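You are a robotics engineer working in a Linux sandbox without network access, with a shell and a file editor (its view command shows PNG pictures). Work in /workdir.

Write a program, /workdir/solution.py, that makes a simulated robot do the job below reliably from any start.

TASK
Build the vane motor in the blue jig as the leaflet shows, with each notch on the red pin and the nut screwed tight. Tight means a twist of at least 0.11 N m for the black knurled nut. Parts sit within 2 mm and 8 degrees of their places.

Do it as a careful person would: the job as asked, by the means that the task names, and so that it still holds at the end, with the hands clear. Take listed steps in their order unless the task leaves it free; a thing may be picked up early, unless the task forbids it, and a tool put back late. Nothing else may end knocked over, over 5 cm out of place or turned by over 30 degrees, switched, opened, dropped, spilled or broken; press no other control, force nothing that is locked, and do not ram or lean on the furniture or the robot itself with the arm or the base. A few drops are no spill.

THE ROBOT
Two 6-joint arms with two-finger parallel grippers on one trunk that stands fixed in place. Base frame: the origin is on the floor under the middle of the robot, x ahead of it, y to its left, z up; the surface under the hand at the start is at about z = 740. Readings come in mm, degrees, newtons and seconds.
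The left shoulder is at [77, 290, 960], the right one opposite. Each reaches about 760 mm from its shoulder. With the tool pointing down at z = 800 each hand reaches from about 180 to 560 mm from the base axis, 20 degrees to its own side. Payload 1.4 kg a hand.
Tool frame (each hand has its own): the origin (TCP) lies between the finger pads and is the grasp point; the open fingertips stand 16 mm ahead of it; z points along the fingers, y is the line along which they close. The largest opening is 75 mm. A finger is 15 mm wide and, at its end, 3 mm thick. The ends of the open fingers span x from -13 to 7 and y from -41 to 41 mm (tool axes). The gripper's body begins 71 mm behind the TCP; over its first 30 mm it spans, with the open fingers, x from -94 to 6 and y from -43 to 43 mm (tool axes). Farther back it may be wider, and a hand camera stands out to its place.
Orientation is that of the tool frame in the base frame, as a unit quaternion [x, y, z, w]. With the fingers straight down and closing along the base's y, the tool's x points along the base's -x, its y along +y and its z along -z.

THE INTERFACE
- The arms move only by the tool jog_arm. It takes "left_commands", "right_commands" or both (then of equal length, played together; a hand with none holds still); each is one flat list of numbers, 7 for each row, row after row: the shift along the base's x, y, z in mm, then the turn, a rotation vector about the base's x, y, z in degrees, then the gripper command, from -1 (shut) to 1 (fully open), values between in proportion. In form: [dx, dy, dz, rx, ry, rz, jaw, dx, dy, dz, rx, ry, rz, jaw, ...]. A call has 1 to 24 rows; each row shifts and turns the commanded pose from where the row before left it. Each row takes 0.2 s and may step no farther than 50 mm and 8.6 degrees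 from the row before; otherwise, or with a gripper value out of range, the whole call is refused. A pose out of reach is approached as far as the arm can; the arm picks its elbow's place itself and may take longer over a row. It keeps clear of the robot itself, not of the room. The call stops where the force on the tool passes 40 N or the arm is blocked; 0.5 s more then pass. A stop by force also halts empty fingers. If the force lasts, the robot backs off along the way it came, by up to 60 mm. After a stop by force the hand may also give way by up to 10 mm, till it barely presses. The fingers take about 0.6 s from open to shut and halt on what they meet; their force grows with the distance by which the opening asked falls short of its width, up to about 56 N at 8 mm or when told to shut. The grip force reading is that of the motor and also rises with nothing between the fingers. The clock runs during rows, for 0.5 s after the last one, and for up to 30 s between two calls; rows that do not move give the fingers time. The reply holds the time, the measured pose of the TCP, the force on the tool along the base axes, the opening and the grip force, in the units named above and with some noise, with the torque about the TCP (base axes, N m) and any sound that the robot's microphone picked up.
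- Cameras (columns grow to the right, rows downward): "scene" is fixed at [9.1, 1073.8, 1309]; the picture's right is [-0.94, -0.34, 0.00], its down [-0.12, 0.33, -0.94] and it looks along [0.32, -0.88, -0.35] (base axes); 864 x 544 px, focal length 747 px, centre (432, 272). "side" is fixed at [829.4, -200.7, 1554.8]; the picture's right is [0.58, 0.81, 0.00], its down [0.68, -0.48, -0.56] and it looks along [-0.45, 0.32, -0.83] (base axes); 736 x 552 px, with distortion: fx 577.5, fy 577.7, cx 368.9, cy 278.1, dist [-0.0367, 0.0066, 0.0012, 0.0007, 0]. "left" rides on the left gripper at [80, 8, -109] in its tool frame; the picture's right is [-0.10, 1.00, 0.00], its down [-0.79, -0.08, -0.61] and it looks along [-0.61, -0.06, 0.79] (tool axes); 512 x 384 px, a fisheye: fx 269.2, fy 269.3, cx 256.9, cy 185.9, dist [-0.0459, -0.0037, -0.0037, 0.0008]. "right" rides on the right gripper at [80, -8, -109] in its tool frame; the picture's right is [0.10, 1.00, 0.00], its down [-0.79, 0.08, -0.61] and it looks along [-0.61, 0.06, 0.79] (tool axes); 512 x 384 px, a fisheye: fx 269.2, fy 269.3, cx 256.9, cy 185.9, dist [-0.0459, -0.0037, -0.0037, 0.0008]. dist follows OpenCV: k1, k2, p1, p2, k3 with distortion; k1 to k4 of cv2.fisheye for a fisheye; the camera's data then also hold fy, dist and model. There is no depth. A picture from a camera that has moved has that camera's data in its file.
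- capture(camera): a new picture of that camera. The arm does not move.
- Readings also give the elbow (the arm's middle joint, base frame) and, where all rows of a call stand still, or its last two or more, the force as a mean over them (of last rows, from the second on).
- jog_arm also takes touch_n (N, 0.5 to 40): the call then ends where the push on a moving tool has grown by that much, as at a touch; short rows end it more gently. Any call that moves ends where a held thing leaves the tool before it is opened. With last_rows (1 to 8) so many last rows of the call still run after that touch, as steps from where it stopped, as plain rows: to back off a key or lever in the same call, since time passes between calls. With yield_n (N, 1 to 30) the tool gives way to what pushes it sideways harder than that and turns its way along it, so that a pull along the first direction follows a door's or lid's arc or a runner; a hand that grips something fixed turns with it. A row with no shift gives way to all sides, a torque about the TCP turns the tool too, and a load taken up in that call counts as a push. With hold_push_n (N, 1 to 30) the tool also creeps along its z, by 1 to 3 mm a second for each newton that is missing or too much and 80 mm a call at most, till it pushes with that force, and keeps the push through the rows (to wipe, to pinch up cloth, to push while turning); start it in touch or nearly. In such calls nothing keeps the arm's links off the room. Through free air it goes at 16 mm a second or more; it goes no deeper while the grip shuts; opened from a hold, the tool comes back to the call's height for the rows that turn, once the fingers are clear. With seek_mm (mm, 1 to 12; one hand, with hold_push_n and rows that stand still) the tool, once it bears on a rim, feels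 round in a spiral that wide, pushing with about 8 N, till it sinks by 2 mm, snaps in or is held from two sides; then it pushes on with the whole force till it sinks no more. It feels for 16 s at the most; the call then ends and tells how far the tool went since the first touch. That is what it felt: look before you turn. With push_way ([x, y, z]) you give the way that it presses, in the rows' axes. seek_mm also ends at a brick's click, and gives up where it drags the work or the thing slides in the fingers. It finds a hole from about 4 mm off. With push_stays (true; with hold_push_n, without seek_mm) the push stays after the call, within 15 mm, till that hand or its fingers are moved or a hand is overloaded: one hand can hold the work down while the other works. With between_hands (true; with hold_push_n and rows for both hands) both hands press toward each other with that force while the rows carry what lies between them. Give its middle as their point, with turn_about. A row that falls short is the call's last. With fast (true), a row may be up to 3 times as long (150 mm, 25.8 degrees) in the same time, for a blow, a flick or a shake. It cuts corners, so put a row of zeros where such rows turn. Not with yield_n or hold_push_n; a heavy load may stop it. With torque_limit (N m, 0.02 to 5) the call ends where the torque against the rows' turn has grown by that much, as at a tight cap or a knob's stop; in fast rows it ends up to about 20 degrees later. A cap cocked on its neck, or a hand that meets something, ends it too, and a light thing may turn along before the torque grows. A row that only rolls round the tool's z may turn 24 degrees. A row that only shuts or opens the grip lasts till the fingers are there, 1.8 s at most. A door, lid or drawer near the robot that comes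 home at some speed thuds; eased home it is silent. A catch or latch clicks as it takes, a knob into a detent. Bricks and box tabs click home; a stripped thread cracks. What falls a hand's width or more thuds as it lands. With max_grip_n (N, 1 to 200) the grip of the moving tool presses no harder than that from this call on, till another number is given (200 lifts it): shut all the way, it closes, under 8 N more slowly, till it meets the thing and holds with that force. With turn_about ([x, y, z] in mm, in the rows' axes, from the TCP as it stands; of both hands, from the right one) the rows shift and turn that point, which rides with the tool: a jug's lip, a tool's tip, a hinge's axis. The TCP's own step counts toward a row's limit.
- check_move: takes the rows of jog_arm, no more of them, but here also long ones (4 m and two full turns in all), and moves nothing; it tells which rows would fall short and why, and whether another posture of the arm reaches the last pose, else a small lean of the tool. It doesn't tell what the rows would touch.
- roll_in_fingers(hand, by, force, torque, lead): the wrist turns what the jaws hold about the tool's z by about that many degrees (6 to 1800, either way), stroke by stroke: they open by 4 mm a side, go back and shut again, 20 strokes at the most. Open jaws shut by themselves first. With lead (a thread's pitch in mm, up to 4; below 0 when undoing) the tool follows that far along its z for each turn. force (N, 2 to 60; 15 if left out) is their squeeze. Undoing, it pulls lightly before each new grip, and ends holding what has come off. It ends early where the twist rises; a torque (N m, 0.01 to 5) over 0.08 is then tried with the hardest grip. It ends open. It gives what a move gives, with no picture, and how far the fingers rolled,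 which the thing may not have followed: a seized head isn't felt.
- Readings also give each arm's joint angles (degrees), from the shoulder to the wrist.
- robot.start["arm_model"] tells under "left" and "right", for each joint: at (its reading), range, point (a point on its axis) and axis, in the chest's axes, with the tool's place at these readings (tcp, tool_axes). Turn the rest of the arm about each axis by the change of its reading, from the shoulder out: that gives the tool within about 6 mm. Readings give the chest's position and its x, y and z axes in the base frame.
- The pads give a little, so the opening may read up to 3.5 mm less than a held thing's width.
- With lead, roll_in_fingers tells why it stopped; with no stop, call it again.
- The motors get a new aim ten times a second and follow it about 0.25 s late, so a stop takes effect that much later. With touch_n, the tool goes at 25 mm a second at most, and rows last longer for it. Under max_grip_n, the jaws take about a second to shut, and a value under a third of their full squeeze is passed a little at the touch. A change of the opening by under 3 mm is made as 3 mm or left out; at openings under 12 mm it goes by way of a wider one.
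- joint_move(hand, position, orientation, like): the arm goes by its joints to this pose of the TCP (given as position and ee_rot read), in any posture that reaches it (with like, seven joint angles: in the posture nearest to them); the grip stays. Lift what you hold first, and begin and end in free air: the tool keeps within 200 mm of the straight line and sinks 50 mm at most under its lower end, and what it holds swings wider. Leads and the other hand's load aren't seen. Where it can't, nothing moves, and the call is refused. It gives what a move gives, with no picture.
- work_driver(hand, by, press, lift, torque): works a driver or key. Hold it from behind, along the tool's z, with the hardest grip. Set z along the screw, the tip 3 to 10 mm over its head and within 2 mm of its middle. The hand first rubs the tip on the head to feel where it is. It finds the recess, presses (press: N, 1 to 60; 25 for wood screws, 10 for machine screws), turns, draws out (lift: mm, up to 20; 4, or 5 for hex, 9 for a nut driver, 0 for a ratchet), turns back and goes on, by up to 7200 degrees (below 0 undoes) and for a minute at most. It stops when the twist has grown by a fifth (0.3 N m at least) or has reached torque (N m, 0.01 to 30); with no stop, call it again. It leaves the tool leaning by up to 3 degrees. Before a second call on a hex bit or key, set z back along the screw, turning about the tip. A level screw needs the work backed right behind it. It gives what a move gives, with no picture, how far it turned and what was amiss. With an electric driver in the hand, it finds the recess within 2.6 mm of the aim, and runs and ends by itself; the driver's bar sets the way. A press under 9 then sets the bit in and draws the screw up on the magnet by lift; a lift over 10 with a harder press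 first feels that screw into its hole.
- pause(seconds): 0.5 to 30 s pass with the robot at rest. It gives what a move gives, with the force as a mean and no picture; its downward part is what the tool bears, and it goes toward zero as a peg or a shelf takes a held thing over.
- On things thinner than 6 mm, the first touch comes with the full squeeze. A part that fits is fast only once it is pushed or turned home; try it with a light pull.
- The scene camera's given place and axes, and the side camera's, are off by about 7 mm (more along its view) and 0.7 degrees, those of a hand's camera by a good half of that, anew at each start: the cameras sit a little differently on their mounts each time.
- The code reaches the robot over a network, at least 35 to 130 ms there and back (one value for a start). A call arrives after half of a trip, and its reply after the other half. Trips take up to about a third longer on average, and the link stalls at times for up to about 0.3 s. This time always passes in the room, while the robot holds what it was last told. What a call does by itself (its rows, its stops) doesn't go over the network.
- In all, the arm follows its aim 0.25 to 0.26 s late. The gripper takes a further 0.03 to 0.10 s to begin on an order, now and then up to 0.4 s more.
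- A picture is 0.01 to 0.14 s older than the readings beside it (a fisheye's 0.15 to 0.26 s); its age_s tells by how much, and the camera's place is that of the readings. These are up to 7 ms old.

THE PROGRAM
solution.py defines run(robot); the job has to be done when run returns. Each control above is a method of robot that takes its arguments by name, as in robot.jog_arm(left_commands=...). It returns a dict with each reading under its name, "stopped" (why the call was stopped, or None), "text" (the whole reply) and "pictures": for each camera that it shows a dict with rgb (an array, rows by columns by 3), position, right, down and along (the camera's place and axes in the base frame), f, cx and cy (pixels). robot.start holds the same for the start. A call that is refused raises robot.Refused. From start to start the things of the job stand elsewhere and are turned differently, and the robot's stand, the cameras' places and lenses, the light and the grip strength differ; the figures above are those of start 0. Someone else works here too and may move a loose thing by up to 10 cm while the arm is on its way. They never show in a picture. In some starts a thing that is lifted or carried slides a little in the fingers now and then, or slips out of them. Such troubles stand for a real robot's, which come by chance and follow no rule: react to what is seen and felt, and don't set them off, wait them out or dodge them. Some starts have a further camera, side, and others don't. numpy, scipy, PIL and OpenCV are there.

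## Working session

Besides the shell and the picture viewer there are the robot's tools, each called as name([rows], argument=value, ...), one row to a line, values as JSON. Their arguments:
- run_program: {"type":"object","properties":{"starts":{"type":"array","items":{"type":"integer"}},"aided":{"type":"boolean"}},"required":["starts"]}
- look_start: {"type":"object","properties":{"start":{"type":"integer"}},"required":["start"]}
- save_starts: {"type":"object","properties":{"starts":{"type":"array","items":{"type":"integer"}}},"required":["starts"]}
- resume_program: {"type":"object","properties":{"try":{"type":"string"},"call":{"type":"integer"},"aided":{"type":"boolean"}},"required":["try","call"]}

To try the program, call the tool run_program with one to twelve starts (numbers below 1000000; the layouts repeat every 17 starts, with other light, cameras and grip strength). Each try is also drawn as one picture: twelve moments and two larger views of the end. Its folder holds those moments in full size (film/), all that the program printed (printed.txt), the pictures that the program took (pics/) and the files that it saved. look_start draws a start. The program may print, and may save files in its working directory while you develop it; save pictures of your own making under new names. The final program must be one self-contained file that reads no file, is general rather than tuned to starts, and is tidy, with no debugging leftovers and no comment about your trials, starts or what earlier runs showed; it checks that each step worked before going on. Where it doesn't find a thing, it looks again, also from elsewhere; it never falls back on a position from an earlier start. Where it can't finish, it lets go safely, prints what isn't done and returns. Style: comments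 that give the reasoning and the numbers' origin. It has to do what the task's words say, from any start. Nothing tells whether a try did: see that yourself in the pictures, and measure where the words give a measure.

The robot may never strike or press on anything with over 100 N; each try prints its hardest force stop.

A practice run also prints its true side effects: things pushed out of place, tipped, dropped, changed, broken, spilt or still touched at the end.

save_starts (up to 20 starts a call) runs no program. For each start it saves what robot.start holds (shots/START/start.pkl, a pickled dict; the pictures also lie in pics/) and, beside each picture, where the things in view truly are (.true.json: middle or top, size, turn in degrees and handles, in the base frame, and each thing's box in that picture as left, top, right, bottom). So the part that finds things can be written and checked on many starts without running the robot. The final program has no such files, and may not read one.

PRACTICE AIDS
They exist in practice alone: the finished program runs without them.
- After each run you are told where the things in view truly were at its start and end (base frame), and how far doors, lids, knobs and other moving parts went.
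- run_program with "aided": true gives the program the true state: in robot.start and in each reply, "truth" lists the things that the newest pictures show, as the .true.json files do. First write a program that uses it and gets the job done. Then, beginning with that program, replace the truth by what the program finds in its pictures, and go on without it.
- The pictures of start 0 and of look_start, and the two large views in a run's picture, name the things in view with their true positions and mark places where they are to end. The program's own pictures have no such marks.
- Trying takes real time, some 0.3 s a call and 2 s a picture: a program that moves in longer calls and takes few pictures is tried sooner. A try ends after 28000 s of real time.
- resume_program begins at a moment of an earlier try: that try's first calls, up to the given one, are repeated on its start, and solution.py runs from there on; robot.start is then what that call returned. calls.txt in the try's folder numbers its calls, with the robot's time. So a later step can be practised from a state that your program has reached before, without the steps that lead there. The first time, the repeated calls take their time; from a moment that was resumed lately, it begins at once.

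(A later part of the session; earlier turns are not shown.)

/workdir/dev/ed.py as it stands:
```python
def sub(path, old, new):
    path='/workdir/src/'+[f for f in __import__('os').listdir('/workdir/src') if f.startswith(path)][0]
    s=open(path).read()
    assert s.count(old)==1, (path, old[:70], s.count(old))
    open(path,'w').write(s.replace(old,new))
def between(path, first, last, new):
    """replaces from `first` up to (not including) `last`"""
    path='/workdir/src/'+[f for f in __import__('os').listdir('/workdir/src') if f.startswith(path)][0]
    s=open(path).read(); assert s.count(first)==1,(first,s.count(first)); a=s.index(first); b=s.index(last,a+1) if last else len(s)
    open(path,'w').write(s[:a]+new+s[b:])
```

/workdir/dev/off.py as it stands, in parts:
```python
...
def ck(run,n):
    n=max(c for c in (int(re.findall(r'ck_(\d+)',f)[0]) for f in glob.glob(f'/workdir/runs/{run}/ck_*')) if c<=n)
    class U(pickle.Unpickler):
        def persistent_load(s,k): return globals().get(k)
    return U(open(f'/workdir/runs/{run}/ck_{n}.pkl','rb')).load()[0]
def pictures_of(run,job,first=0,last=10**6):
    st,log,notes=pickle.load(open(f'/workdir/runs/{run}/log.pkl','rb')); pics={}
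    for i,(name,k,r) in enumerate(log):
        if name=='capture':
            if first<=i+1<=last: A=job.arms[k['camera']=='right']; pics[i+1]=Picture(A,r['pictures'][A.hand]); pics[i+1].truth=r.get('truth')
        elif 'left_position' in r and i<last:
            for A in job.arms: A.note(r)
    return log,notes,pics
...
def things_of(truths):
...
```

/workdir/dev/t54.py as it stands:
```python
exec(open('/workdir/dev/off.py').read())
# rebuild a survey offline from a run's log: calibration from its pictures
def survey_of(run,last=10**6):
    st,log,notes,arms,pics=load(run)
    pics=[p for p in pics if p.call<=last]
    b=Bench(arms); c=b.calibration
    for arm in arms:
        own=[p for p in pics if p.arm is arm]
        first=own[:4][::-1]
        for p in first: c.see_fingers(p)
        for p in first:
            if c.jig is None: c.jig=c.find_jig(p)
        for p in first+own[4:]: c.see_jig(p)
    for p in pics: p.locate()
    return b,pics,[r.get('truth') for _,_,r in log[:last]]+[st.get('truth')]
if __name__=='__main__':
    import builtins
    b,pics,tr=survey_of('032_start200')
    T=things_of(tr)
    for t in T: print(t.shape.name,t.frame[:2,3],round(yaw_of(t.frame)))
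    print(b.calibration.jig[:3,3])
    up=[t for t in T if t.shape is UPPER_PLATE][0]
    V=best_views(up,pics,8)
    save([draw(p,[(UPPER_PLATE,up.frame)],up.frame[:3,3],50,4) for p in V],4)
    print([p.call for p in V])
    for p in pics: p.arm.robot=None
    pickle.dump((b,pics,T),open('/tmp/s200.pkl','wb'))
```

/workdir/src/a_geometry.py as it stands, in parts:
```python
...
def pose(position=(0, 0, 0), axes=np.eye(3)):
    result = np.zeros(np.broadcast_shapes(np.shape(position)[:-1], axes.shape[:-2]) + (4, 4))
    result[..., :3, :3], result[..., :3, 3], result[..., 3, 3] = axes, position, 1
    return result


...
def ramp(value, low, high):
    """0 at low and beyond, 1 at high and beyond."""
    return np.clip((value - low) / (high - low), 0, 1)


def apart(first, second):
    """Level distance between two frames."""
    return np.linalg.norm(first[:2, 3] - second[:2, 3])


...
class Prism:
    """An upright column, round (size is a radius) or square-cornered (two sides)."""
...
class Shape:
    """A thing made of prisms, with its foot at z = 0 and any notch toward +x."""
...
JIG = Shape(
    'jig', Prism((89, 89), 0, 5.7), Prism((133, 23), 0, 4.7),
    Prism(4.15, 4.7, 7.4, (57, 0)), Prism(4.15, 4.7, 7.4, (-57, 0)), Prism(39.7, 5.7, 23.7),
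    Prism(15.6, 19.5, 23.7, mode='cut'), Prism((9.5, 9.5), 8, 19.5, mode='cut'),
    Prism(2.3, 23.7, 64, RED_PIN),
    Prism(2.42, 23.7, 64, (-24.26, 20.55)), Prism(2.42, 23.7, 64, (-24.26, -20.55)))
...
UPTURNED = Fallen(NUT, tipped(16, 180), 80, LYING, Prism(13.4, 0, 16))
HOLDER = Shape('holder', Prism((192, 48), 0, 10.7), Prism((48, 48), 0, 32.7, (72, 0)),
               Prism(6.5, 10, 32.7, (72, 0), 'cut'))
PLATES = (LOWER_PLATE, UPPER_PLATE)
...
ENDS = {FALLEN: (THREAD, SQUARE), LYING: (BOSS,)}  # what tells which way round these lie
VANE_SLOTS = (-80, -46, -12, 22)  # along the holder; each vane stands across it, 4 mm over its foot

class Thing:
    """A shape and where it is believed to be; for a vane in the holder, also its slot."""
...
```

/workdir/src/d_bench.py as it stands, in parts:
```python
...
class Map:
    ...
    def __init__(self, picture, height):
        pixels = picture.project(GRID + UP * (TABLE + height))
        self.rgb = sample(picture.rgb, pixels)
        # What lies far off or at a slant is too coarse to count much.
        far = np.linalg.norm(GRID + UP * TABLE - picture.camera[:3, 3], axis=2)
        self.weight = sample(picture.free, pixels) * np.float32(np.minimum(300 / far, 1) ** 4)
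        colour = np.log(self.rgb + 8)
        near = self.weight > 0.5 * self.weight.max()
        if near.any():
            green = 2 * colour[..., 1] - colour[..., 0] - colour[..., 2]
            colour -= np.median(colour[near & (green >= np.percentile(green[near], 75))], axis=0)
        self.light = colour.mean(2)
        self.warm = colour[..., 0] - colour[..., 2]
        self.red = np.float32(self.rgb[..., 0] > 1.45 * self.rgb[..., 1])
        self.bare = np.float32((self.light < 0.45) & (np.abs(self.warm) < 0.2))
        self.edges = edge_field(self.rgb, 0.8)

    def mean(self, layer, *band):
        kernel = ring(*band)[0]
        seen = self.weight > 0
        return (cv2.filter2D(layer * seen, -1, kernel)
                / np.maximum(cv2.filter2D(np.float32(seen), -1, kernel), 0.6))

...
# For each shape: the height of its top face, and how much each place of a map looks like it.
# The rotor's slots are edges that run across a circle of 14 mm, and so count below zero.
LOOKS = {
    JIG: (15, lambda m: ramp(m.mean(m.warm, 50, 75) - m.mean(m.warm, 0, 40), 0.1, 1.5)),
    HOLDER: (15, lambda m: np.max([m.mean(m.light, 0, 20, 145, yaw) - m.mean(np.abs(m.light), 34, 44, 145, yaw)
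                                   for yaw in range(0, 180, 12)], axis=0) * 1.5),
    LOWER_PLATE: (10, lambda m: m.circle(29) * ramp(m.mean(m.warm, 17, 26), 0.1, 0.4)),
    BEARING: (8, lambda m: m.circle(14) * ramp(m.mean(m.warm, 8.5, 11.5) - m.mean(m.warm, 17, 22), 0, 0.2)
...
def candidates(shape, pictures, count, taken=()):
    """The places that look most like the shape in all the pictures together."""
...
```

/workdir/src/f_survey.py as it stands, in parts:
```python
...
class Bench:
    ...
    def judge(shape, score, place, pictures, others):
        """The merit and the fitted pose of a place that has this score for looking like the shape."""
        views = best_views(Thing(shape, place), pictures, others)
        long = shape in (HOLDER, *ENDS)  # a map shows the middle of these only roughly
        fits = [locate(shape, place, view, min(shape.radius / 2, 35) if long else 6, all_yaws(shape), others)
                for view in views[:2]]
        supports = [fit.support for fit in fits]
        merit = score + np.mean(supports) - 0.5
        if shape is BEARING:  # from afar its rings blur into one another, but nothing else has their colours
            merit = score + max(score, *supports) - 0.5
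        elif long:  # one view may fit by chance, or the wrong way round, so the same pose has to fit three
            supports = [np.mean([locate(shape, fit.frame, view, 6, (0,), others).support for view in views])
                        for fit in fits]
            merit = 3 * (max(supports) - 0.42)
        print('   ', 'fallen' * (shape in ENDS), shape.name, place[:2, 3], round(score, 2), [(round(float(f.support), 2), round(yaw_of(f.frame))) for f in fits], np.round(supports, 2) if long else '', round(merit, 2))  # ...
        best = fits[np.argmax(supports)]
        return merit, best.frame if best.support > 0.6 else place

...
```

View /workdir/pics/f.png

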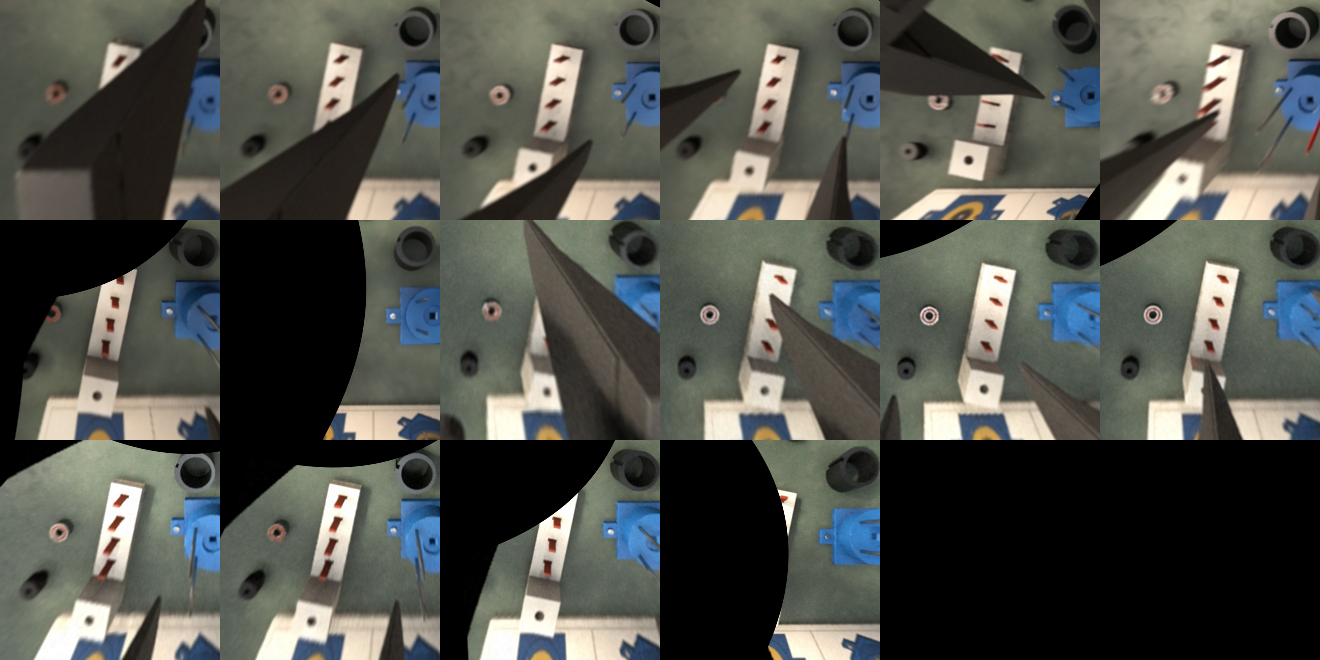

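```bash
cd /workdir && cat > dev/t73.py <<'EOF'
exec(open('/workdir/dev/off.py').read())
import builtins
def print(*a,**k): pass
def h1(m):
    white=np.float32(m.light>0.45)*(1-m.red)
    return np.max([(m.mean(np.maximum(white,m.red),0,20,145,yaw)-m.mean(white,34,44,145,yaw))*ramp(m.mean(m.red,0,10,110,yaw),0,0.04)*ramp(m.mean(white,0,20,145,yaw),0.2,0.45) for yaw in range(0,180,12)],axis=0)
def h2(m):
    white=np.float32(m.light>0.45)*(1-m.red)
    return np.max([m.mean(white,0,20,145,yaw)-m.mean(white,34,44,145,yaw) for yaw in range(0,180,12)],axis=0)*1.5*ramp(m.mean(m.red,0,60),0.0,0.005)*ramp(m.mean(m.red,0,60),0.3,0.15)
old=LOOKS[HOLDER]
for run in sys.argv[1:]:
    run=run.split('/')[-1]
    cks=[int(re.findall(r'ck_(\d+)',f)[0]) for f in glob.glob(f'/workdir/runs/{run}/ck_*')]
    if not cks: continue
    job=ck(run,min(cks)); log,notes,pics=pictures_of(run,job,0,36); pics=list(pics.values())[:16]
    T=things_of([r.get('truth') for _,_,r in log[:35]]); H=[t for t in T if t.shape is HOLDER][0]
    out=[]
    for f in (h1,h2):
        LOOKS[HOLDER]=(15,f); t=time.time()
        c=candidates(HOLDER,pics,3,[Thing(JIG,job.bench.calibration.jig)])
        out.append(' '.join('%.2f@%d'%(s,apart(p,H.frame)) for s,p in c).ljust(30))
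    builtins.print(run,' | '.join(out),round(time.time()-t,1),flush=True)
EOF
(timeout 550 python3 dev/t73.py runs/034_* runs/029_* > /tmp/a.txt 2>&1 &  timeout 550 python3 dev/t73.py runs/032_* runs/030_* > /tmp/b.txt 2>&1; wait); cat /tmp/a.txt /tmp/b.txt
```

```text
034_start212 0.67@57 0.58@25 0.25@339       | 0.90@57 0.85@25 0.49@383       11.9
034_start213 0.72@4 0.60@69 0.33@372        | 1.05@6 0.86@69 0.65@371        11.0
034_start214 0.67@22 0.61@49 0.25@402       | 0.99@47 0.96@23 0.58@380       11.8
034_start215 0.68@15 0.62@56 0.36@468       | 0.97@15 0.92@56 0.59@466       12.1
034_start216 0.73@32 0.68@48 0.43@412       | 1.03@33 0.91@48 0.58@415       11.3
034_start217 0.71@13 0.65@58 0.29@83        | 1.02@27 0.98@49 0.51@320       11.5
034_start218 0.70@7 0.54@77 0.46@67         | 0.94@7 0.73@77 0.64@67         10.9
034_start219 0.70@26 0.61@44 0.39@95        | 0.97@31 0.87@41 0.58@100       11.1
034_start220 0.57@11 0.56@74 0.39@425       | 0.89@48 0.61@25 0.54@395       11.2
034_start221 0.66@59 0.47@21 0.36@391       | 0.84@60 0.63@22 0.63@394       11.6
034_start222 0.75@40 0.61@31 0.32@375       | 0.97@42 0.84@29 0.65@479       11.3
034_start223 0.66@54 0.54@16 0.13@364       | 0.92@55 0.79@26 0.56@377       11.4
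029_start162 0.67@5 0.59@67 0.32@371        | 0.98@6 0.83@67 0.56@373        12.0
029_start165 0.69@12 0.60@62 0.44@405       | 0.96@12 0.82@62 0.57@404       11.8
029_start167 0.73@49 0.56@22 0.29@349       | 0.96@49 0.74@22 0.61@363       11.6
032_start201 0.68@9 0.49@79 0.44@61         | 0.93@54 0.85@17 0.61@360       10.7
032_start202 0.71@27 0.62@44 0.61@382       | 0.98@32 0.88@39 0.68@500       11.3
032_start203 0.76@13 0.72@75 0.35@385       | 1.08@13 1.00@75 0.56@467       11.2
032_start204 0.75@57 0.59@19 0.31@345       | 0.96@58 0.79@19 0.60@389       11.4
032_start205 0.73@42 0.62@29 0.32@341       | 0.95@42 0.83@29 0.58@360       11.2
032_start206 0.66@54 0.54@24 0.34@442       | 0.91@54 0.77@25 0.70@392       11.4
032_start207 0.69@8 0.56@62 0.30@79         | 0.97@10 0.81@60 0.48@80        10.6
032_start208 0.64@23 0.47@93 0.30@418       | 0.96@21 0.71@91 0.63@376       11.2
032_start209 0.68@10 0.58@76 0.34@64        | 0.95@10 0.82@76 0.55@64        11.2
032_start210 0.74@64 0.64@9 0.36@372        | 1.02@64 0.90@9 0.63@385        11.6
032_start211 0.67@43 0.64@34 0.55@417       | 0.90@35 0.90@43 0.65@499       13.2
030_start169 0.68@74 0.60@13 0.26@418       | 1.00@74 0.92@15 0.47@417       11.5
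030_start170 0.74@57 0.52@20 0.26@375       | 0.97@57 0.70@20 0.57@386       12.0
030_start175 0.66@12 0.56@79 0.34@346       | 0.92@10 0.85@73 0.53@354       12.6
030_start177 0.68@45 0.64@34 0.39@414       | 0.93@45 0.92@34 0.61@505       13.8
```

```bash
cd /workdir && python3 - <<'EOF'
s=open('dev/t73.py').read()
a=s.index('def h1'); b=s.index('old=LOOKS')
s=s[:a]+'''def h1(m):
    white=np.float32(m.light>0.45)*(1-m.red)
    return np.max([m.mean(white+m.red,0,20,105,yaw)-m.mean(white,34,44,105,yaw) for yaw in range(0,180,12)],axis=0)*ramp(m.mean(m.red,0,55),0,0.01)*ramp(m.mean(m.red,0,55),0.3,0.15)
def h2(m):
    white=np.float32(ramp(m.light,0.3,0.7))*(1-m.red)
    return np.max([(m.mean(white+m.red,0,20,105,yaw)-m.mean(white,34,44,105,yaw))*ramp(m.mean(m.red,0,8,105,yaw)-m.mean(m.red,34,44,105,yaw),0,0.1) for yaw in range(0,180,12)],axis=0)
'''+s[b:]
s=s.replace("apart(p,H.frame)","apart(p,H.frame@pose((-29,0,0)))")
open('dev/t73.py','w').write(s)
EOF
(timeout 560 python3 dev/t73.py runs/034_* runs/029_* > /tmp/a.txt 2>&1 &  timeout 560 python3 dev/t73.py runs/032_* runs/030_* > /tmp/b.txt 2>&1; wait); cat /tmp/a.txt /tmp/b.txt
```

```text
034_start212 0.85@13 0.53@66 0.33@80        | 0.75@13 0.42@63 0.35@328       21.4
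034_start213 0.75@9 0.59@63 0.43@343        | 0.63@12 0.38@59 0.27@327       25.4
034_start214 0.81@4 0.66@73 0.39@391        | 0.66@3 0.43@73 0.36@325        25.2
034_start215 0.78@6 0.61@76 0.43@472        | 0.65@6 0.50@359 0.41@303       23.7
034_start216 0.82@11 0.73@76 0.47@431       | 0.79@11 0.62@72 0.40@425       22.0
034_start217 0.84@5 0.62@76 0.36@361        | 0.73@5 0.42@73 0.29@306        23.0
034_start218 0.80@7 0.59@62 0.43@375        | 0.75@3 0.44@70 0.40@354        22.6
034_start219 0.81@16 0.69@86 0.36@56        | 0.77@17 0.50@86 0.30@316       22.2
034_start220 0.68@21 0.46@53 0.43@402       | 0.56@381 0.53@25 0.51@445      21.9
034_start221 0.79@16 0.42@435 0.38@62       | 0.70@14 0.59@354 0.58@387      22.6
034_start222 0.90@10 0.54@76 0.44@363       | 0.88@9 0.50@329 0.48@76        23.4
034_start223 0.77@5 0.51@69 0.28@384        | 0.73@5 0.37@66 0.27@434        23.8
029_start162 0.75@13 0.59@60 0.37@374       | 0.63@14 0.34@57 0.30@323       24.5
029_start165 0.80@10 0.57@68 0.46@430       | 0.76@10 0.46@66 0.37@427       25.4
029_start167 0.85@2 0.49@71 0.45@376        | 0.79@4 0.47@67 0.39@359        25.5
032_start201 0.82@4 0.56@67 0.43@378        | 0.72@5 0.44@68 0.37@343        22.2
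032_start202 0.81@14 0.70@85 0.56@415       | 0.70@17 0.68@407 0.64@350      23.9
032_start203 0.82@27 0.65@51 0.42@404       | 0.76@24 0.45@51 0.33@352       24.6
032_start204 0.88@11 0.51@62 0.37@356       | 0.85@13 0.51@347 0.43@64       25.2
032_start205 0.89@9 0.57@76 0.45@364        | 0.85@8 0.48@74 0.39@308        22.7
032_start206 0.75@5 0.50@65 0.42@383        | 0.61@4 0.31@66 0.26@298        22.3
032_start207 0.81@5 0.54@72 0.41@71         | 0.73@2 0.40@70 0.28@69         22.3
032_start208 0.74@19 0.47@51 0.43@377       | 0.63@21 0.28@314 0.25@295      22.4
032_start209 0.83@15 0.58@58 0.37@83        | 0.79@14 0.44@58 0.24@307       21.7
032_start210 0.83@17 0.57@63 0.47@395       | 0.77@16 0.45@60 0.30@393       22.4
032_start211 0.79@7 0.60@83 0.55@449        | 0.64@394 0.63@463 0.62@6       23.1
030_start169 0.78@24 0.48@53 0.37@90        | 0.52@21 0.29@354 0.27@53       23.4
030_start170 0.87@10 0.44@67 0.32@381       | 0.77@11 0.38@63 0.33@348       26.8
030_start175 0.81@15 0.57@58 0.34@83        | 0.71@14 0.40@58 0.29@313       29.7
030_start177 0.81@5 0.61@76 0.46@432        | 0.76@5 0.53@74 0.45@491        26.0
```

```bash
cd /workdir && grep -n "HOLDER" dev/mock*.py dev/off.py dev/mk.sh dev/t54.py 2>/dev/null | cut -c1-220; cat dev/mk.sh; python3 - <<'EOF'
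exec(open('dev/ed.py').read())
sub('a',"""HOLDER = Shape('holder', Prism((192, 48), 0, 10.7), Prism((48, 48), 0, 32.7, (72, 0)),
               Prism(6.5, 10, 32.7, (72, 0), 'cut'))""","""HOLDER = Shape('holder', Prism((192, 48), 0, 10.7, (29, 0)), Prism((48, 48), 0, 32.7, (101, 0)),
               Prism(6.5, 10, 32.7, (101, 0), 'cut'))""")
sub('a',"VANE_SLOTS = (-80, -46, -12, 22)","VANE_SLOTS = (-51, -17, 17, 51)")
sub('d',"""    HOLDER: (15, lambda m: np.max([m.mean(m.light, 0, 20, 145, yaw) - m.mean(np.abs(m.light), 34, 44, 145, yaw)
                                   for yaw in range(0, 180, 12)], axis=0) * 1.5),
""","""    HOLDER: (15, lambda m: np.max([m.mean(m.white + m.red, 0, 20, 105, yaw) - m.mean(m.white, 34, 44, 105, yaw)
                                   for yaw in range(0, 180, 12)], axis=0)
             * np.interp(m.mean(m.red, 0, 62), [0, 0.006, 0.15, 0.3], [0, 1, 1, 0])),
""")
sub('d',"""        self.bare = np""","""        self.white = (self.light > 0.45) * (1 - self.red)
        self.bare = np""")
sub('d',"""# The rotor's slots are edges that run across a circle of 14 mm, and so count below zero.
""","""# The holder is a white bar with a little red on it. The rotor's slots are edges that
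# run across a circle of 14 mm, and so count below zero.
""")
sub('f',"""            merit = 3 * (max(supports) - 0.42)
""","""            merit = 3 * (max(supports) - (0.62 if shape is HOLDER else 0.42))  # the leaflet's lines fit a holder so well
""")
EOF
```

```text
dev/mock.py:5:COL={JIG:(40,90,200),BEARING:(200,200,200),LOWER_PLATE:(200,160,70),UPPER_PLATE:(200,160,70),CYLINDER:(50,50,55),ROTOR:(170,170,175),VANE:(90,30,20),NUT:(25,25,28),HOLDER:(235,235,230)}
dev/mock.py:20:        H=[t for t in s.things if t.shape is HOLDER][0]; s.things=[t for t in s.things if t.shape is not VANE]+[Thing(VANE,H.frame@upright(x,0,4,90)) for x in VANE_SLOTS]
dev/mock.py:35:            if HOLDER.covers(h[:3,3]): return (744 if t.shape is VANE and min(abs(h[0,3]-np.array(VANE_SLOTS)))<2 else 750.7),None
dev/off.py:56:        sh={'ball bearing':BEARING,'black knurled nut':NUT,'bronze end plate':LOWER_PLATE if t.get('tilt',0)>90 else UPPER_PLATE,'dark motor cylinder':CYLINDER,'slotted rotor':ROTOR,'fibre vane':VANE,'nylon
dev/off.py:57:        if sh and not any(o.shape is sh and np.hypot(*(o.frame[:2,3]-c[:2]))<5 for o in out): out.append(Thing(sh,upright(c[0],c[1],744 if sh is VANE else 740,t['yaw']+(-90 if sh is HOLDER else 180))))
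#!/bin/bash
# mk.sh "args1" "args2" ...
export OMP_NUM_THREADS=1 OPENBLAS_NUM_THREADS=1
i=0; for a in "$@"; do i=$((i+1)); echo "timeout 560 python3 -u /workdir/dev/mock.py $a > /tmp/m$i.txt 2>&1"; done | xargs -P2 -I{} bash -c "{}"
i=0; for a in "$@"; do i=$((i+1)); echo "#### $a"; grep -A40 Traceback /tmp/m$i.txt | grep -v MOCK | tail -7; grep -E '^==|MOCK|Not done|^!!' /tmp/m$i.txt | cut -c1-${W:-60} | sed 's/ call 1//; s/ at \[.*//' ; done
```

```bash
cd /workdir && sed -i "s/t\['yaw'\]+(-90 if sh is HOLDER else 180))))/t['yaw']+(-90 if sh is HOLDER else 180))@pose((-29*(sh is HOLDER),0,0))))/" dev/off.py && export OMP_NUM_THREADS=1 OPENBLAS_NUM_THREADS=1 && (timeout 560 python3 dev/t55.py 034_start221,034_start220,034_start212,034_start214,034_start216,034_start223,032_start202,032_start203,032_start211 v > /tmp/a.txt 2>&1 &  timeout 560 python3 dev/t55.py 030_start169,030_start170,032_start200,032_start204,032_start206,032_start208,032_start210,034_start215,034_start218 v > /tmp/b.txt 2>&1; wait); grep -h "holder\|_start" /tmp/a.txt /tmp/b.txt | cut -c1-170
```

```text
034_start221 16 32 None [('holder', 4, 0), ('upper plate', 2, -39)]   jig views [16, 12]
     holder [478. -41.] 0.79 [(0.96, -12), (0.95, -12)] [0.96 0.96] 1.03
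     holder [586. 346.] 0.5 [(0.39, -40), (0.41, 115)] [0.41 0.47] -0.44
     holder [557.5 -60.5] 0.38 [(0.84, 168), (0.74, 168)] [0.75 0.76] 0.42
034_start220 16 18 None [('lower plate', 1, -93)]   jig views [8, 8]
     holder [326.5 -12.5] 0.73 [(0.97, 11), (0.95, 11)] [0.97 0.97] 1.04
     holder [395.5  -0.5] 0.5 [(0.8, -169), (0.82, -170)] [0.9  0.76] 0.84
     holder [571.  317.5] 0.43 [(0.49, -179), (0.61, -174)] [0.45 0.45] -0.5
034_start212 16 16 None []   jig views [8, 8]
     holder [445.  -15.5] 0.85 [(0.95, -15), (0.96, -14)] [0.96 0.96] 1.03
     holder [520.  -36.5] 0.55 [(0.68, 166), (0.66, 165)] [0.55 0.56] -0.18
     holder [533.5 346. ] 0.39 [(0.42, 1), (0.5, -179)] [0.5  0.52] -0.3
034_start214 16 19 None []   jig views [7, 7]
     holder [ 392.5 -125. ] 0.81 [(0.96, 9), (0.98, 8)] [0.97 0.98] 1.07
     holder [ 464.5 -123.5] 0.67 [(0.84, -171), (0.84, -171)] [0.71 0.71] 0.28
     holder [680.5 139. ] 0.43 [(0.66, 7), (0.49, -91)] [0.6  0.61] -0.04
034_start216 16 19 None []   jig views [8, 6]
     holder [443.5  20.5] 0.82 [(0.97, 7), (0.98, 7)] [0.97 0.97] 1.04
     holder [517.  25.] 0.73 [(0.7, -174), (0.62, -175)] [0.68 0.65] 0.17
     holder [740.5 329.5] 0.49 [(0.54, 75), (0.49, -139)] [0.52 0.46] -0.31
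034_start223 16 20 None []   jig views [6, 7]
     holder [ 442. -185.] 0.78 [(0.97, -19), (0.98, -19)] [0.98 0.98] 1.08
     holder [ 514.  -213.5] 0.54 [(0.74, 161), (0.75, 162)] [0.77 0.72] 0.45
     holder [727.   80.5] 0.34 [(0.64, -6), (0.46, -1)] [0.54 0.49] -0.23
032_start202 16 18 None []   jig views [8, 8]
     holder [442.  -21.5] 0.81 [(0.88, 12), (0.97, 13)] [0.94 0.94] 0.97
     holder [514.  -8.] 0.7 [(0.54, -168), (0.81, -167)] [0.64 0.64] 0.06
     holder [557.5 371.5] 0.48 [(0.6, 116), (0.45, -2)] [0.57 0.4 ] -0.15
032_start203 16 18 None [('lower plate', 1, -93)]   jig views [8, 8]
     holder [326.5 -12.5] 0.82 [(0.98, 11), (0.92, 10)] [0.96 0.95] 1.01
     holder [400.  -2.] 0.66 [(0.79, -169), (0.78, -170)] [0.85 0.75] 0.68
     holder [464.5 412. ] 0.46 [(0.54, 10), (0.59, 109)] [0.54 0.52] -0.24
032_start211 16 19 None []   jig views [8, 8]
     holder [433. -59.] 0.79 [(0.98, -13), (0.78, 168)] [0.93 0.86] 0.92
     holder [509.5 -80. ] 0.6 [(0.86, 168), (0.51, -12)] [0.7  0.62] 0.25
     holder [587.5 373. ] 0.51 [(0.59, 118), (0.51, 120)] [0.51 0.53] -0.26
030_start169 16 19 None [('lower plate', 2, -93)]   jig views [8, 8]
     holder [328. -11.] 0.79 [(0.94, 10), (0.97, 11)] [0.95 0.95] 0.98
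     holder [401.5  -0.5] 0.5 [(0.75, -169), (0.82, -170)] [0.81 0.69] 0.56
     holder [259. -23.] 0.38 [(0.46, 10), (0.53, 10)] [0.51 0.52] -0.29
030_start170 16 16 None [('upper plate', 0, -39)]   jig views [8, 7]
     holder [484.  -42.5] 0.87 [(0.97, -12), (0.94, -12)] [0.96 0.96] 1.03
     holder [560.5 -62. ] 0.44 [(0.76, 168), (0.82, 168)] [0.74 0.75] 0.38
     holder [566.5 335.5] 0.4 [(0.41, 179), (0.49, 179)] [0.51 0.52] -0.3
032_start200 16 32 None [('upper plate', 1, -17)]   jig views [15, 14]
     holder [406.   35.5] 0.85 [(0.98, 1), (0.98, 1)] [0.98 0.98] 1.08
     holder [484.   35.5] 0.55 [(0.85, -179), (0.86, -179)] [0.8  0.79] 0.55
     holder [538. 388.] 0.39 [(0.51, 179), (0.66, -179)] [0.56 0.57] -0.15
032_start204 16 16 None [('upper plate', 1, -39)]   jig views [8, 7]
     holder [482.5 -44. ] 0.88 [(0.97, -12), (0.96, -12)] [0.97 0.97] 1.04
     holder [559. -62.] 0.52 [(0.76, 168), (0.79, 168)] [0.72 0.73] 0.34
     holder [568. 337.] 0.43 [(0.4, 5), (0.46, -10)] [0.44 0.41] -0.53
032_start206 16 20 None [('lower plate', 2, -95)]   jig views [7, 7]
     holder [ 442. -185.] 0.76 [(0.98, -19), (0.97, -19)] [0.97 0.97] 1.06
     holder [ 506.5 -213.5] 0.5 [(0.69, 161), (0.89, 162)] [0.72 0.87] 0.76
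     holder [727.   80.5] 0.43 [(0.7, 0), (0.55, 7)] [0.58 0.53] -0.13
032_start208 16 18 None []   jig views [8, 8]
     holder [296.5 -18.5] 0.76 [(0.98, -6), (0.98, -5)] [0.97 0.97] 1.05
     holder [367.  -27.5] 0.5 [(0.78, 174), (0.55, 174)] [0.69 0.61] 0.22
     holder [409. 349.] 0.49 [(0.48, 2), (0.53, -178)] [0.5  0.52] -0.3
032_start210 16 18 None []   jig views [7, 7]
     holder [395.5 -54.5] 0.83 [(0.99, -5), (0.99, -6)] [0.98 0.98] 1.09
     holder [472. -68.] 0.57 [(0.69, 176), (0.73, 175)] [0.54 0.68] 0.17
     holder [682. 217.] 0.47 [(0.53, 3), (0.59, 2)] [0.49 0.49] -0.38
034_start215 16 19 None []   jig views [7, 7]
     holder [ 362.5 -135.5] 0.79 [(0.98, -3), (0.98, -4)] [0.97 0.97] 1.04
     holder [ 433.  -147.5] 0.62 [(0.92, 176), (0.65, 177)] [0.77 0.67] 0.44
     holder [587.5 274. ] 0.45 [(0.53, 112), (0.68, 114)] [0.58 0.6 ] -0.05
034_start218 16 17 None []   jig views [8, 8]
     holder [469. -20.] 0.8 [(0.97, 15), (0.97, 15)] [0.97 0.97] 1.05
     holder [538.  -8.] 0.59 [(0.84, -165), (0.94, -165)] [0.83 0.87] 0.76
     holder [691.  290.5] 0.43 [(0.58, 5), (0.56, -91)] [0.51 0.56] -0.18
```

```bash
cd /workdir && python3 - <<'EOF'
exec(open('dev/ed.py').read())
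sub('f',"""            merit = 3 * (max(supports) - (0.62 if shape is HOLDER else 0.42))  # the leaflet's lines fit a holder so well
""","""            merit = 3 * (max(supports) - 0.42)
            if shape is HOLDER:  # its support is over 0.9, but the leaflet's lines lend it up to 0.7
                merit = score + 3 * (max(supports) - 0.85)
""")
EOF
grep -n "askew in" -B32 -A3 runs/034_start214/trace.txt | cut -c1-170 | grep -v "   jig"; grep -n "askew in" -B16 -A3 runs/034_start220/trace.txt | cut -c1-170| grep -v "   jig"
```

```text
321-   held 159 0.65 [-0.3 -0.1 -0.1  0.1  0.4 -0.1] total [-3.2 -0.2  0.7  0.6  0.9 -0.5]  0.6
323-   held 161 0.64 [-0.2 -0.2 -0.1 -0.  -0.2  0. ] total [-3.1 -0.3  0.7  0.5  0.3 -0.4]  0.6
325-  over 7.5 [ 1.1  1.7 14.1  0.8 -0.5  0.1] [0. 0.]  
326-  peck [ 0.1 -0.6  2.8 -0.1  0.1 -0. ] [-2.9, -3.0, 0.0]
327-  lower [-0.2  0.3  2.9 -0.  -0.1  0. ] [0.1, -0.2, 3.8]
328-   held 162 0.59 [-0.1 -0.4  0.   0.1 -0.6 -0.1] total [-3.  -0.4  0.8  0.7 -0.  -0.6]  0.58
331-  placed 158 0.75 [ 0.  -0.1 -0.7 -0.3  0.3  0. ] [([500.0, 0.0, 765.0], 9.0, 0), ([500.0, 0.0, 807.0], -165.0, 0)]
332-== nut call 342 right (-8, 0.33333333333333337) cost 1.5 at [314. -31.] to [505.   0. 819.] yaws [156, -84]
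333-   check holder 118 0.96 [ 1.1  8.4  0.3  0.1 -0.1 -0.1] z 743.5 notch 0.0
334-   check nut 67 0.68 [ 4.1  1.2  1.6  0.   0.  -0. ] z 742.7 notch 0.84
335-   check nut 94 0.7 [-0.4  0.1 -0.2  0.1  0.1 -0. ] z 742.5 notch 0.83
336-   boss 0.7 0.54 0.07
337-   felt 103 0.65 [-0.5  0.8  1.3  0.   0.   0. ] level 743.8 [-3.2, -2.4, 9.0]
338-   at [ 1.2  1.  -0.6] [0.  0.  0.2]
339-   gripped 25.5 53.3
340-   held 73 0.74 [-0.3 -0.  -0.2  0.3  0.1 -0.1] total [ 0.4 -0.  -0.5  0.2  0.1  0.1]  0.74
341-   held 70 0.81 [-0.6  0.  -0.3  0.3 -0.7 -0.1] total [ 0.2  0.  -0.6  0.2 -0.7  0.1] anew 0.76
342-   held 72 0.56 [ 0.2 -0.1  0.2 -0.1  0.5  0. ] total [ 0.3 -0.1 -0.5  0.1 -0.2  0.1]  0.51
344-   drift 0.3 42
345-   held 70 0.67 [ 0.2 -0.1  0.2  0.   0.3 -0. ] total [ 0.4 -0.1 -0.5  0.2 -0.4  0.1]  0.61
347-  over 5 [-2.  -0.6  8.7 -0.3  0.2 -0. ] [0. 0.]  
348-  peck [-0.1  0.1 -0.3  0.3 -0.8  0.1] [0.0, -0.3, 2.1]
349-   drift 0.6 42
350-   held 71 0.61 [ 0.3  0.   0.2  0.   0.5 -0. ] total [ 0.4  0.1 -0.4  0.2 -0.2  0.1]  0.54
351-   held 53 0.71 [ -1.6  -0.1  -0.4  -0.2 -11.8  -0. ] total [ -1.4  -0.1  -1.   -0.  -12.5   0.1] anew 0.59
353:Trying again, because the nut sits askew in the fingers.
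354:!! the nut sits askew in the fingers
355-  set down [ 0.4  0.9  4.9  0.1  0.1 -0.1] [-1.0, -2.1, 5.6] [37. 74. 42. 81. 77. 31.]
356-== nut call 372 right (-8, 0.33333333333333337) cost 1.5 at [352.   5.] to [505.   0. 819.] yaws [18, -84]
357-   check holder 343 0.98 [-3.7 -0.9 -1.   0.2  0.6  0.1] z 742.6 notch 0.91
113-   check cylinder 296 0.9 [-0.1  0.3  0.4  0.1 -0.  -0.2] z 738.4 notch 0.62
114-   at [ 0.1 -0.8 -0.2] [ 0.  -0.1 -0.1]
115-   gripped 57.0 50.8
116-   held 267 0.83 [-0.1  0.  -0.4 -0.  -0.1  0.3] total [ 0.2  0.   0.4  0.  -0.   0.1]  0.83
117-   held 267 0.8 [ 0.3  0.  -0.4 -0.1  0.  -0.2] total [ 0.5  0.1  0.1 -0.1  0.  -0.1]  0.79
119-   held 267 0.72 [ 0.2  0.  -0.3 -0.   0.   0. ] total [ 0.4  0.1  0.2 -0.   0.   0.1]  0.72
121-  over 33 [ 1.2 -1.7 38.7  0.1  0.2  0. ] [0. 0.]  
122-  peck [-1.3  1.3 30.8  1.6  0.6 -0.1] [-2.5, 1.6, 0.8]
123-  lower [ 0.7 -0.1 26.   0.7  0.   0.3] [4.3, 1.0, 7.4]
124-  lower [ 0.7 -0.1 25.4  0.5  0.1  0.1] [1.2, 0.8, 9.1]
125-   held 267 0.35 [ 1.   0.1  0.4 -0.3  2.3  0.1] total [ 1.2  0.1  0.8 -0.3  2.3  0.2]  0.14
126-   held 260 0.77 [ 2.9  0.1 -0.2 -0.6 10.8  0.6] total [ 3.1  0.2  0.2 -0.6 10.7  0.7] anew 0.39
127-   held 260 0.79 [ 3.5  0.1 -0.9 -0.6 11.4  0.6] total [ 3.7  0.2 -0.5 -0.6 11.4  0.7] anew 0.55
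129:Trying again, because the cylinder sits askew in the fingers.
130:!! the cylinder sits askew in the fingers
131-  set down [ 0.7 -1.8 -0.3 -0.1 -0.1 -0.3] [-1.4, 1.2, 6.9] [ 47.  29. 120.  10. 102.  44.]
132-== cylinder call 126 left (0, 1.0) cost 0.1 at [317.  50.] to [376. 160. 774.] yaws [18, 92]
133-   check holder 350 0.94 [-2.9  6.8 -2.3 -0.1 -0.   0.4] z 739.7 notch 0.0
```

```bash
cd /workdir && awk '/== bearing call/{f++} f==1{print}' runs/034_start214/trace.txt | grep -v "   jig\|drift" | cut -c1-150 | head -60; grep -n "left the tool" -B12 -A12 runs/034_start217/trace.txt | cut -c1-170| grep -v "   jig"; grep -n "left the tool" -B6 -A22 runs/034_start221/trace.txt | cut -c1-170| grep -v "   jig"
```

```text
== bearing call 40 left (36, 4.0) cost 3.6 at [ 370. -234.] to [505.   0. 761.] yaws [-60, -96]
   check holder 142 0.95 [ 2.7 -2.5  1.9  0.1 -0.3  0.5] z 741.9 notch 0.83
   check bearing 219 0.92 [ 0.9 -1.5  2.3 -0.2 -0.   0. ] z 742.3 notch 0.94
   check bearing 210 0.94 [-0.7 -0.6  0.8 -0.3  0.   0. ] z 743.1 notch 0.94
   felt 210 0.82 [-1.5  2.7  0.9  0.   0.  -0. ] level 744.1 [-5.3, 8.1, 5.6]
   at [-0.2 -0.7  0.1] [-0.   0.  -0.1]
   gripped 25.9 53.2
   held 165 0.71 [-0.9  0.3 -0.5  0.6  2.2 -0.7] total [-0.6  0.3  0.   0.6  2.3 -0.7]  0.71
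   held 164 0.85 [-1.3  0.1 -0.8  0.1  0.6 -0.1] total [-1.1  0.1 -0.2  0.1  0.7 -0.1] anew 0.8
   held 165 0.9 [-0.1 -0.1  0.  -0.1 -0.1  0.1] total [-1.1  0.  -0.2  0.   0.5 -0.1]  0.89
   held 165 0.8 [-0.1 -0.1  0.  -0.  -0.1  0. ] total [-1.1  0.  -0.2  0.1  0.5 -0.1]  0.79
  over 3 [-1.2  0.7  7.   0.3  0.3  0.3] [0. 0.]  
  peck [ 0.7 -0.3  3.2  0.1 -0.2  0. ] [0.8, -0.4, 4.3]
   held 164 0.74 [-0.1  0.1 -0.  -0.1 -0.7  0.1] total [-1.1  0.2 -0.2 -0.1 -0.   0. ]  0.73
  over 3 [ 0.9  0.3  3.4 -0.3 -0.7 -0. ] [-0.25  0.  ]  
  peck [-1.7 -0.3  3.4 -0.5 -0.2 -0. ] [-6.5, 2.9, 3.0]
   held 164 0.83 [-0.1  0.  -0.1  0.  -0.8 -0. ] total [-1.2  0.1 -0.3  0.1 -0.1 -0.2]  0.8
  over 3 [-1.7 -0.3  3.5 -0.8 -0.   0.1] [-0.25  0.  ]  
  peck [-0.9 -0.5  3.1 -0.8 -0.3 -0.1] [-5.7, 1.8, 2.6]
   held 164 0.81 [-0.2 -0.1 -0.1  0.1 -1.3 -0.1] total [-1.2  0.  -0.3  0.2 -0.6 -0.3]  0.77
  over 3 [-0.9 -0.1  3.3 -1.3 -0.5  0. ] [ 0.   -0.25]  
  peck [ 0.3  0.2  2.8 -1.5 -0.7 -0. ] [-5.0, 2.2, 3.2]
   held 164 0.71 [-0.2  0.1 -0.1 -0.1 -2.1  0.1] total [-1.2  0.2 -0.3 -0.  -1.5 -0.1]  0.67
  over 3 [ 0.3 -0.2  2.7 -2.  -1.4 -0.1] [-0.25  0.75] askew 
   held 164 0.74 [-0.3  0.  -0.2 -0.  -2.6  0. ] total [-1.3  0.1 -0.4  0.1 -1.9 -0.1]  0.68
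  over 3 [-2.8  1.9  4.4 -0.5  0.5 -0. ] [-0.25  0.75]  
  peck [-0.1  0.3  2.3 -1.1 -0.   0. ] [-4.5, 2.5, 2.9]
   held 165 0.66 [-0.1 -0.1 -0.1  0.1 -2.7 -0.1] total [-1.2  0.  -0.3  0.1 -2.  -0.2]  0.62
  over 3 [-0.2  0.3  2.3 -1.2 -0.  -0.1] [ 0. -1.]  
  peck [ 0.6 -1.9  3.1 -1.8 -0.4 -0.3] [0.4, 1.0, 4.7]
   held 164 0.64 [-0.2 -0.1 -0.1  0.1 -2.9 -0.2] total [-1.2 -0.  -0.3  0.2 -2.2 -0.3]  0.61
  over 3 [ 0.7 -1.6  3.1 -2.  -0.4 -0.1] [0. 1.]  
  peck [ 1.6  2.6  3.4 -0.8 -0.6  0.2] [-4.9, 2.2, 3.1]
   held 164 0.64 [-0.1 -0.  -0.1 -0.2 -2.7  0.2] total [-1.2  0.1 -0.3 -0.1 -2.1  0.1]  0.61
  over 3 [ 1.9  2.4  3.6 -0.4 -1.1  0.1] [0. 1.]  
  peck [-0.2  1.5  1.9 -0.7 -0.7  0.1] [-1.9, 1.7, 2.6]
  lower [-0.5  1.3  1.4 -0.4 -0.4  0.4] [-5.5, 2.6, 2.4]
   held 164 0.61 [-0.3  0.  -0.2  0.1 -3.1 -0.1] total [-1.3  0.1 -0.4  0.2 -2.5 -0.2]  0.54
  placed 146 0.9 [-0.  -0.2 -0.3 -0.2  0.1 -0. ] [([500.0, 0.0, 765.0], 9.0, 0)]
== lower plate call 81 left (-8, 0.33333333333333337) cost 1.7 at [362. 115.] to [505.   0. 764.] yaws [85, 78]
   notch -0.5 0.41 before 0.1
   check lower plate 115 0.93 [-1.5 -2.3 -1.8  0.  -0.  -0.6] z 738.2 notch 0.57
   notch 0.0 0.42 before -0.0
   check lower plate 178 0.88 [-0.7 -1.5  1.4 -0.   0.1  0. ] z 739.5 notch 0.7
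   at [ 0.1  0.6 -1.1] [0.1 0.3 0. ]
   gripped 57.0 52.9
   held 159 0.87 [-0.4 -0.1 -0.4 -0.2  0.2 -0.2] total [ 0.5 -0.1 -1.3  0.3  0.3  0. ]  0.87
   notch 0.5 0.29 before -0.0
   held 157 0.88 [-0.  -0.   0.  -0.1 -0.  -0.2] total [ 0.4 -0.1 -1.3  0.3  0.2 -0.6]  0.88
   held 158 0.87 [-0.   0.  -0.  -0.1 -0.   0.2] total [ 0.4 -0.  -1.4  0.2  0.2 -0.3]  0.86
  over 43 [-0.1 -0.7 49.7 -0.1  0.2 -0.3] [0. 0.]  
  peck [ 0.4 -0.3 42.3  0.4  0.1  0.2] [-0.5, 1.0, 0.9]
   held 158 0.85 [-0.  -0.  -0.1 -0.   0.   0. ] total [ 0.4 -0.1 -1.4  0.3  0.3 -0.4]  0.84
  over 43 [-0.5 -0.4 42.9  0.3  0.2  0.1] [0.25 0.25]  
  peck [ 0.1  0.6 41.3  0.5 -0.1 -0.1] [-3.4, 1.2, -1.1]
  lower [-0.8 -1.  33.8 -0.   0.2 -0. ] [3.3, -1.4, -1.5]
  lower [-0.7 -0.9 23.  -0.3  0.  -0.1] [0.9, -0.4, -1.0]
  lower [ 0.2 -0.3 10.4  0.   0.   0.1] [-2.0, 0.3, -0.1]
  lower [-0.9 -0.3  3.7 -0.3  0.2 -0.1] [2.7, -0.7, 2.2]
  lower [ 0.1 -1.4  3.6 -0.3  0.3  0. ] [-3.5, 0.8, 1.0]
320-   stroke 200 [  3.   -1.1   3.1  -0.7   0.2 160.4] [4.0, -0.9, 0.5] 0.09 25.5 32.8 None
322-  nut 103 0.75 2.2 hand [-1.1 -2.3  0.9 -0.4 -0.1 -0.1] [(821.0, 112.0)]
323-   stroke 200 [  2.6  -0.6   1.3  -0.6   0.  160.3] [3.9, -0.6, -0.2] 0.06 25.2 38.5 None
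325-  nut 102 0.75 1.4 hand [-1.8  1.4  0.8 -0.  -0.2 -0.2] [(820.0, -87.0)]
326-   stroke 200 [  3.3  -1.1   1.2  -0.8   0.4 160.4] [4.7, -0.8, -0.4] 0.08 25.9 37.4 None
328-  nut 102 0.74 0.9 hand [-1.   1.3  0.4  0.1 -0.1 -0.3] [(819.0, 73.0)]
329-   stroke 30 [ -0.9   1.    0.1   0.7  -0.3 -29.9] [-4.9, 2.5, 0.9] 0.08 25.5 38.0 None
331-  nut 103 0.77 1.5 hand [-0.6 -0.4  1.   0.5  0.4 -0.4] [(819.0, 45.0)]
332:!! STOP call 363 stopped in row 15 (left hand): the held thing left the tool; the comma []
333:   stroke 200 [  1.7  21.1   6.9   4.3   3.1 -94.1] [6.6, -1.9, 3.1] 0.01 0.0 0.3 stopped in row 15 (left hand): the held thing left the tool; the commanded pose is n
335-  nut 101 0.71 0.8 hand [-0.5  3.3  1.2 -0.5 -0.1 -0.1] [(819.0, 18.0)]
336-   stroke 30 [ 1.5  0.2 -1.   0.3  0.1 -7.2] [-0.1, -1.1, 0.2] 0.07 25.2 38.7 stopped in row 13 (left hand): the torque grew by the amount asked; the commanded pose i
338-  nut 102 0.72 0.2 hand [-0.9 -0.1  2.  -0.  -0.6 -0.2] [(819.0, 15.0)]
339-   stroke 30 [  0.2   0.8   1.5   0.4   0.2 -28.5] [-5.0, 1.8, -0.4] 0.22 25.5 37.1 None
341-  nut 103 0.69 0.5 hand [-0.4  0.1  1.2 -0.3  0.   0.1] [(819.0, 15.0)]
342-   stroke 200 [  0.6   0.    0.9   0.3   0.4 162.4] [3.2, -1.2, -0.2] 0.41 25.5 36.1 None
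344-  nut 103 0.7 0.4 hand [ 0.2  0.5  0.7 -0.1 -0.1  0.1] [(819.0, 15.0)]
345-   stroke 30 [ 2.8  0.4  0.4  1.  -0.3 -9.3] [0.6, 0.6, 0.8] 0.17 25.2 38.2 stopped in row 16 (left hand): the torque grew by the amount asked; the commanded pose is 
125-   check lower plate 190 0.86 [-0.4 -1.  -0.2  0.2  0.1 -0.1] z 739.4 notch 0.67
126-   at [-1.   2.8 -1. ] [ 0.   0.7 -0.2]
127-   at [-0.3 -1.2 -1.2] [ 0.5 -0.3 -0.1]
128-   gripped 57.4 55.8
129-   held 164 0.79 [ 1.3  0.   0.3 -0.  -1.1 -0.1] total [ 1.3  0.  -0.5 -0.4 -0.6 -0.2]  0.79
130-   notch 0.5 0.43 before 0.0
131:!! STOP call 97 stopped in row 6 (left hand): the held thing left the tool; the comman []
132:Trying again, because the left arm fell short: stopped in row 6 (left hand): the held thing left the tool; the commanded pose is now the measured one.
133:!! the left arm fell short: stopped in row 6 (left hand): the held thing left the tool; the commanded pose is now the measured one
134-   notch 88.5 0.28 before -0.0
135-   notch 88.5 0.49 before -0.0
136-     lower plate [446.5 224.5] 0.81 [(0.86, 89), (0.88, 89)]  1.18
137-   notch -128.5 0.33 before 0.0
138-   notch 83.5 0.18 before 0.0
139-     lower plate [616. 298.] 0.13 [(0.32, -129), (0.35, 0)]  -0.03
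140-== lower plate call 106 left (0, 1.0) cost 0.1 at [447. 224.] to [492. 102. 764.] yaws [89, 90]
141-   notch 0.0 0.34 before -0.4
142-   check lower plate 120 0.88 [-1.5  1.5 -1.4 -0.  -0.   0.4] z 738.6 notch 0.57
143-   notch 0.0 0.37 before -0.0
144-   check lower plate 188 0.89 [ 0.1 -0.6  0.7  0.3  0.1  0. ] z 739.3 notch 0.67
145-   at [-1.  -0.2 -0.4] [ 0.1 -0.  -0.1]
146-   gripped 57.2 55.7
147-   held 160 0.8 [ 1.   0.   0.2 -0.  -0.9 -0. ] total [-0.3  0.   0.6 -0.1 -0.9 -0.2]  0.8
148-   notch 0.0 0.44 before -0.0
149-   held 159 0.8 [ 0.   0.  -0.1  0.1  0.1 -0.1] total [-0.3  0.1  0.5  0.  -0.7 -0.3]  0.8
151-   held 160 0.81 [ 0.1  0.1 -0.2 -0.   0.2 -0. ] total [-0.2  0.1  0.4 -0.1 -0.7 -0.2]  0.81
153-  over 43 [ 1.1 -0.9 48.1  0.   0.2  0.2] [0. 0.]  
154-  peck [-0.   0.8 37.9  1.   0.2 -0.1] [-2.5, 2.2, 0.7]
155-  lower [ 0.1 -0.4 24.1  0.2 -0.   0.2] [0.2, -0.6, -1.7]
```

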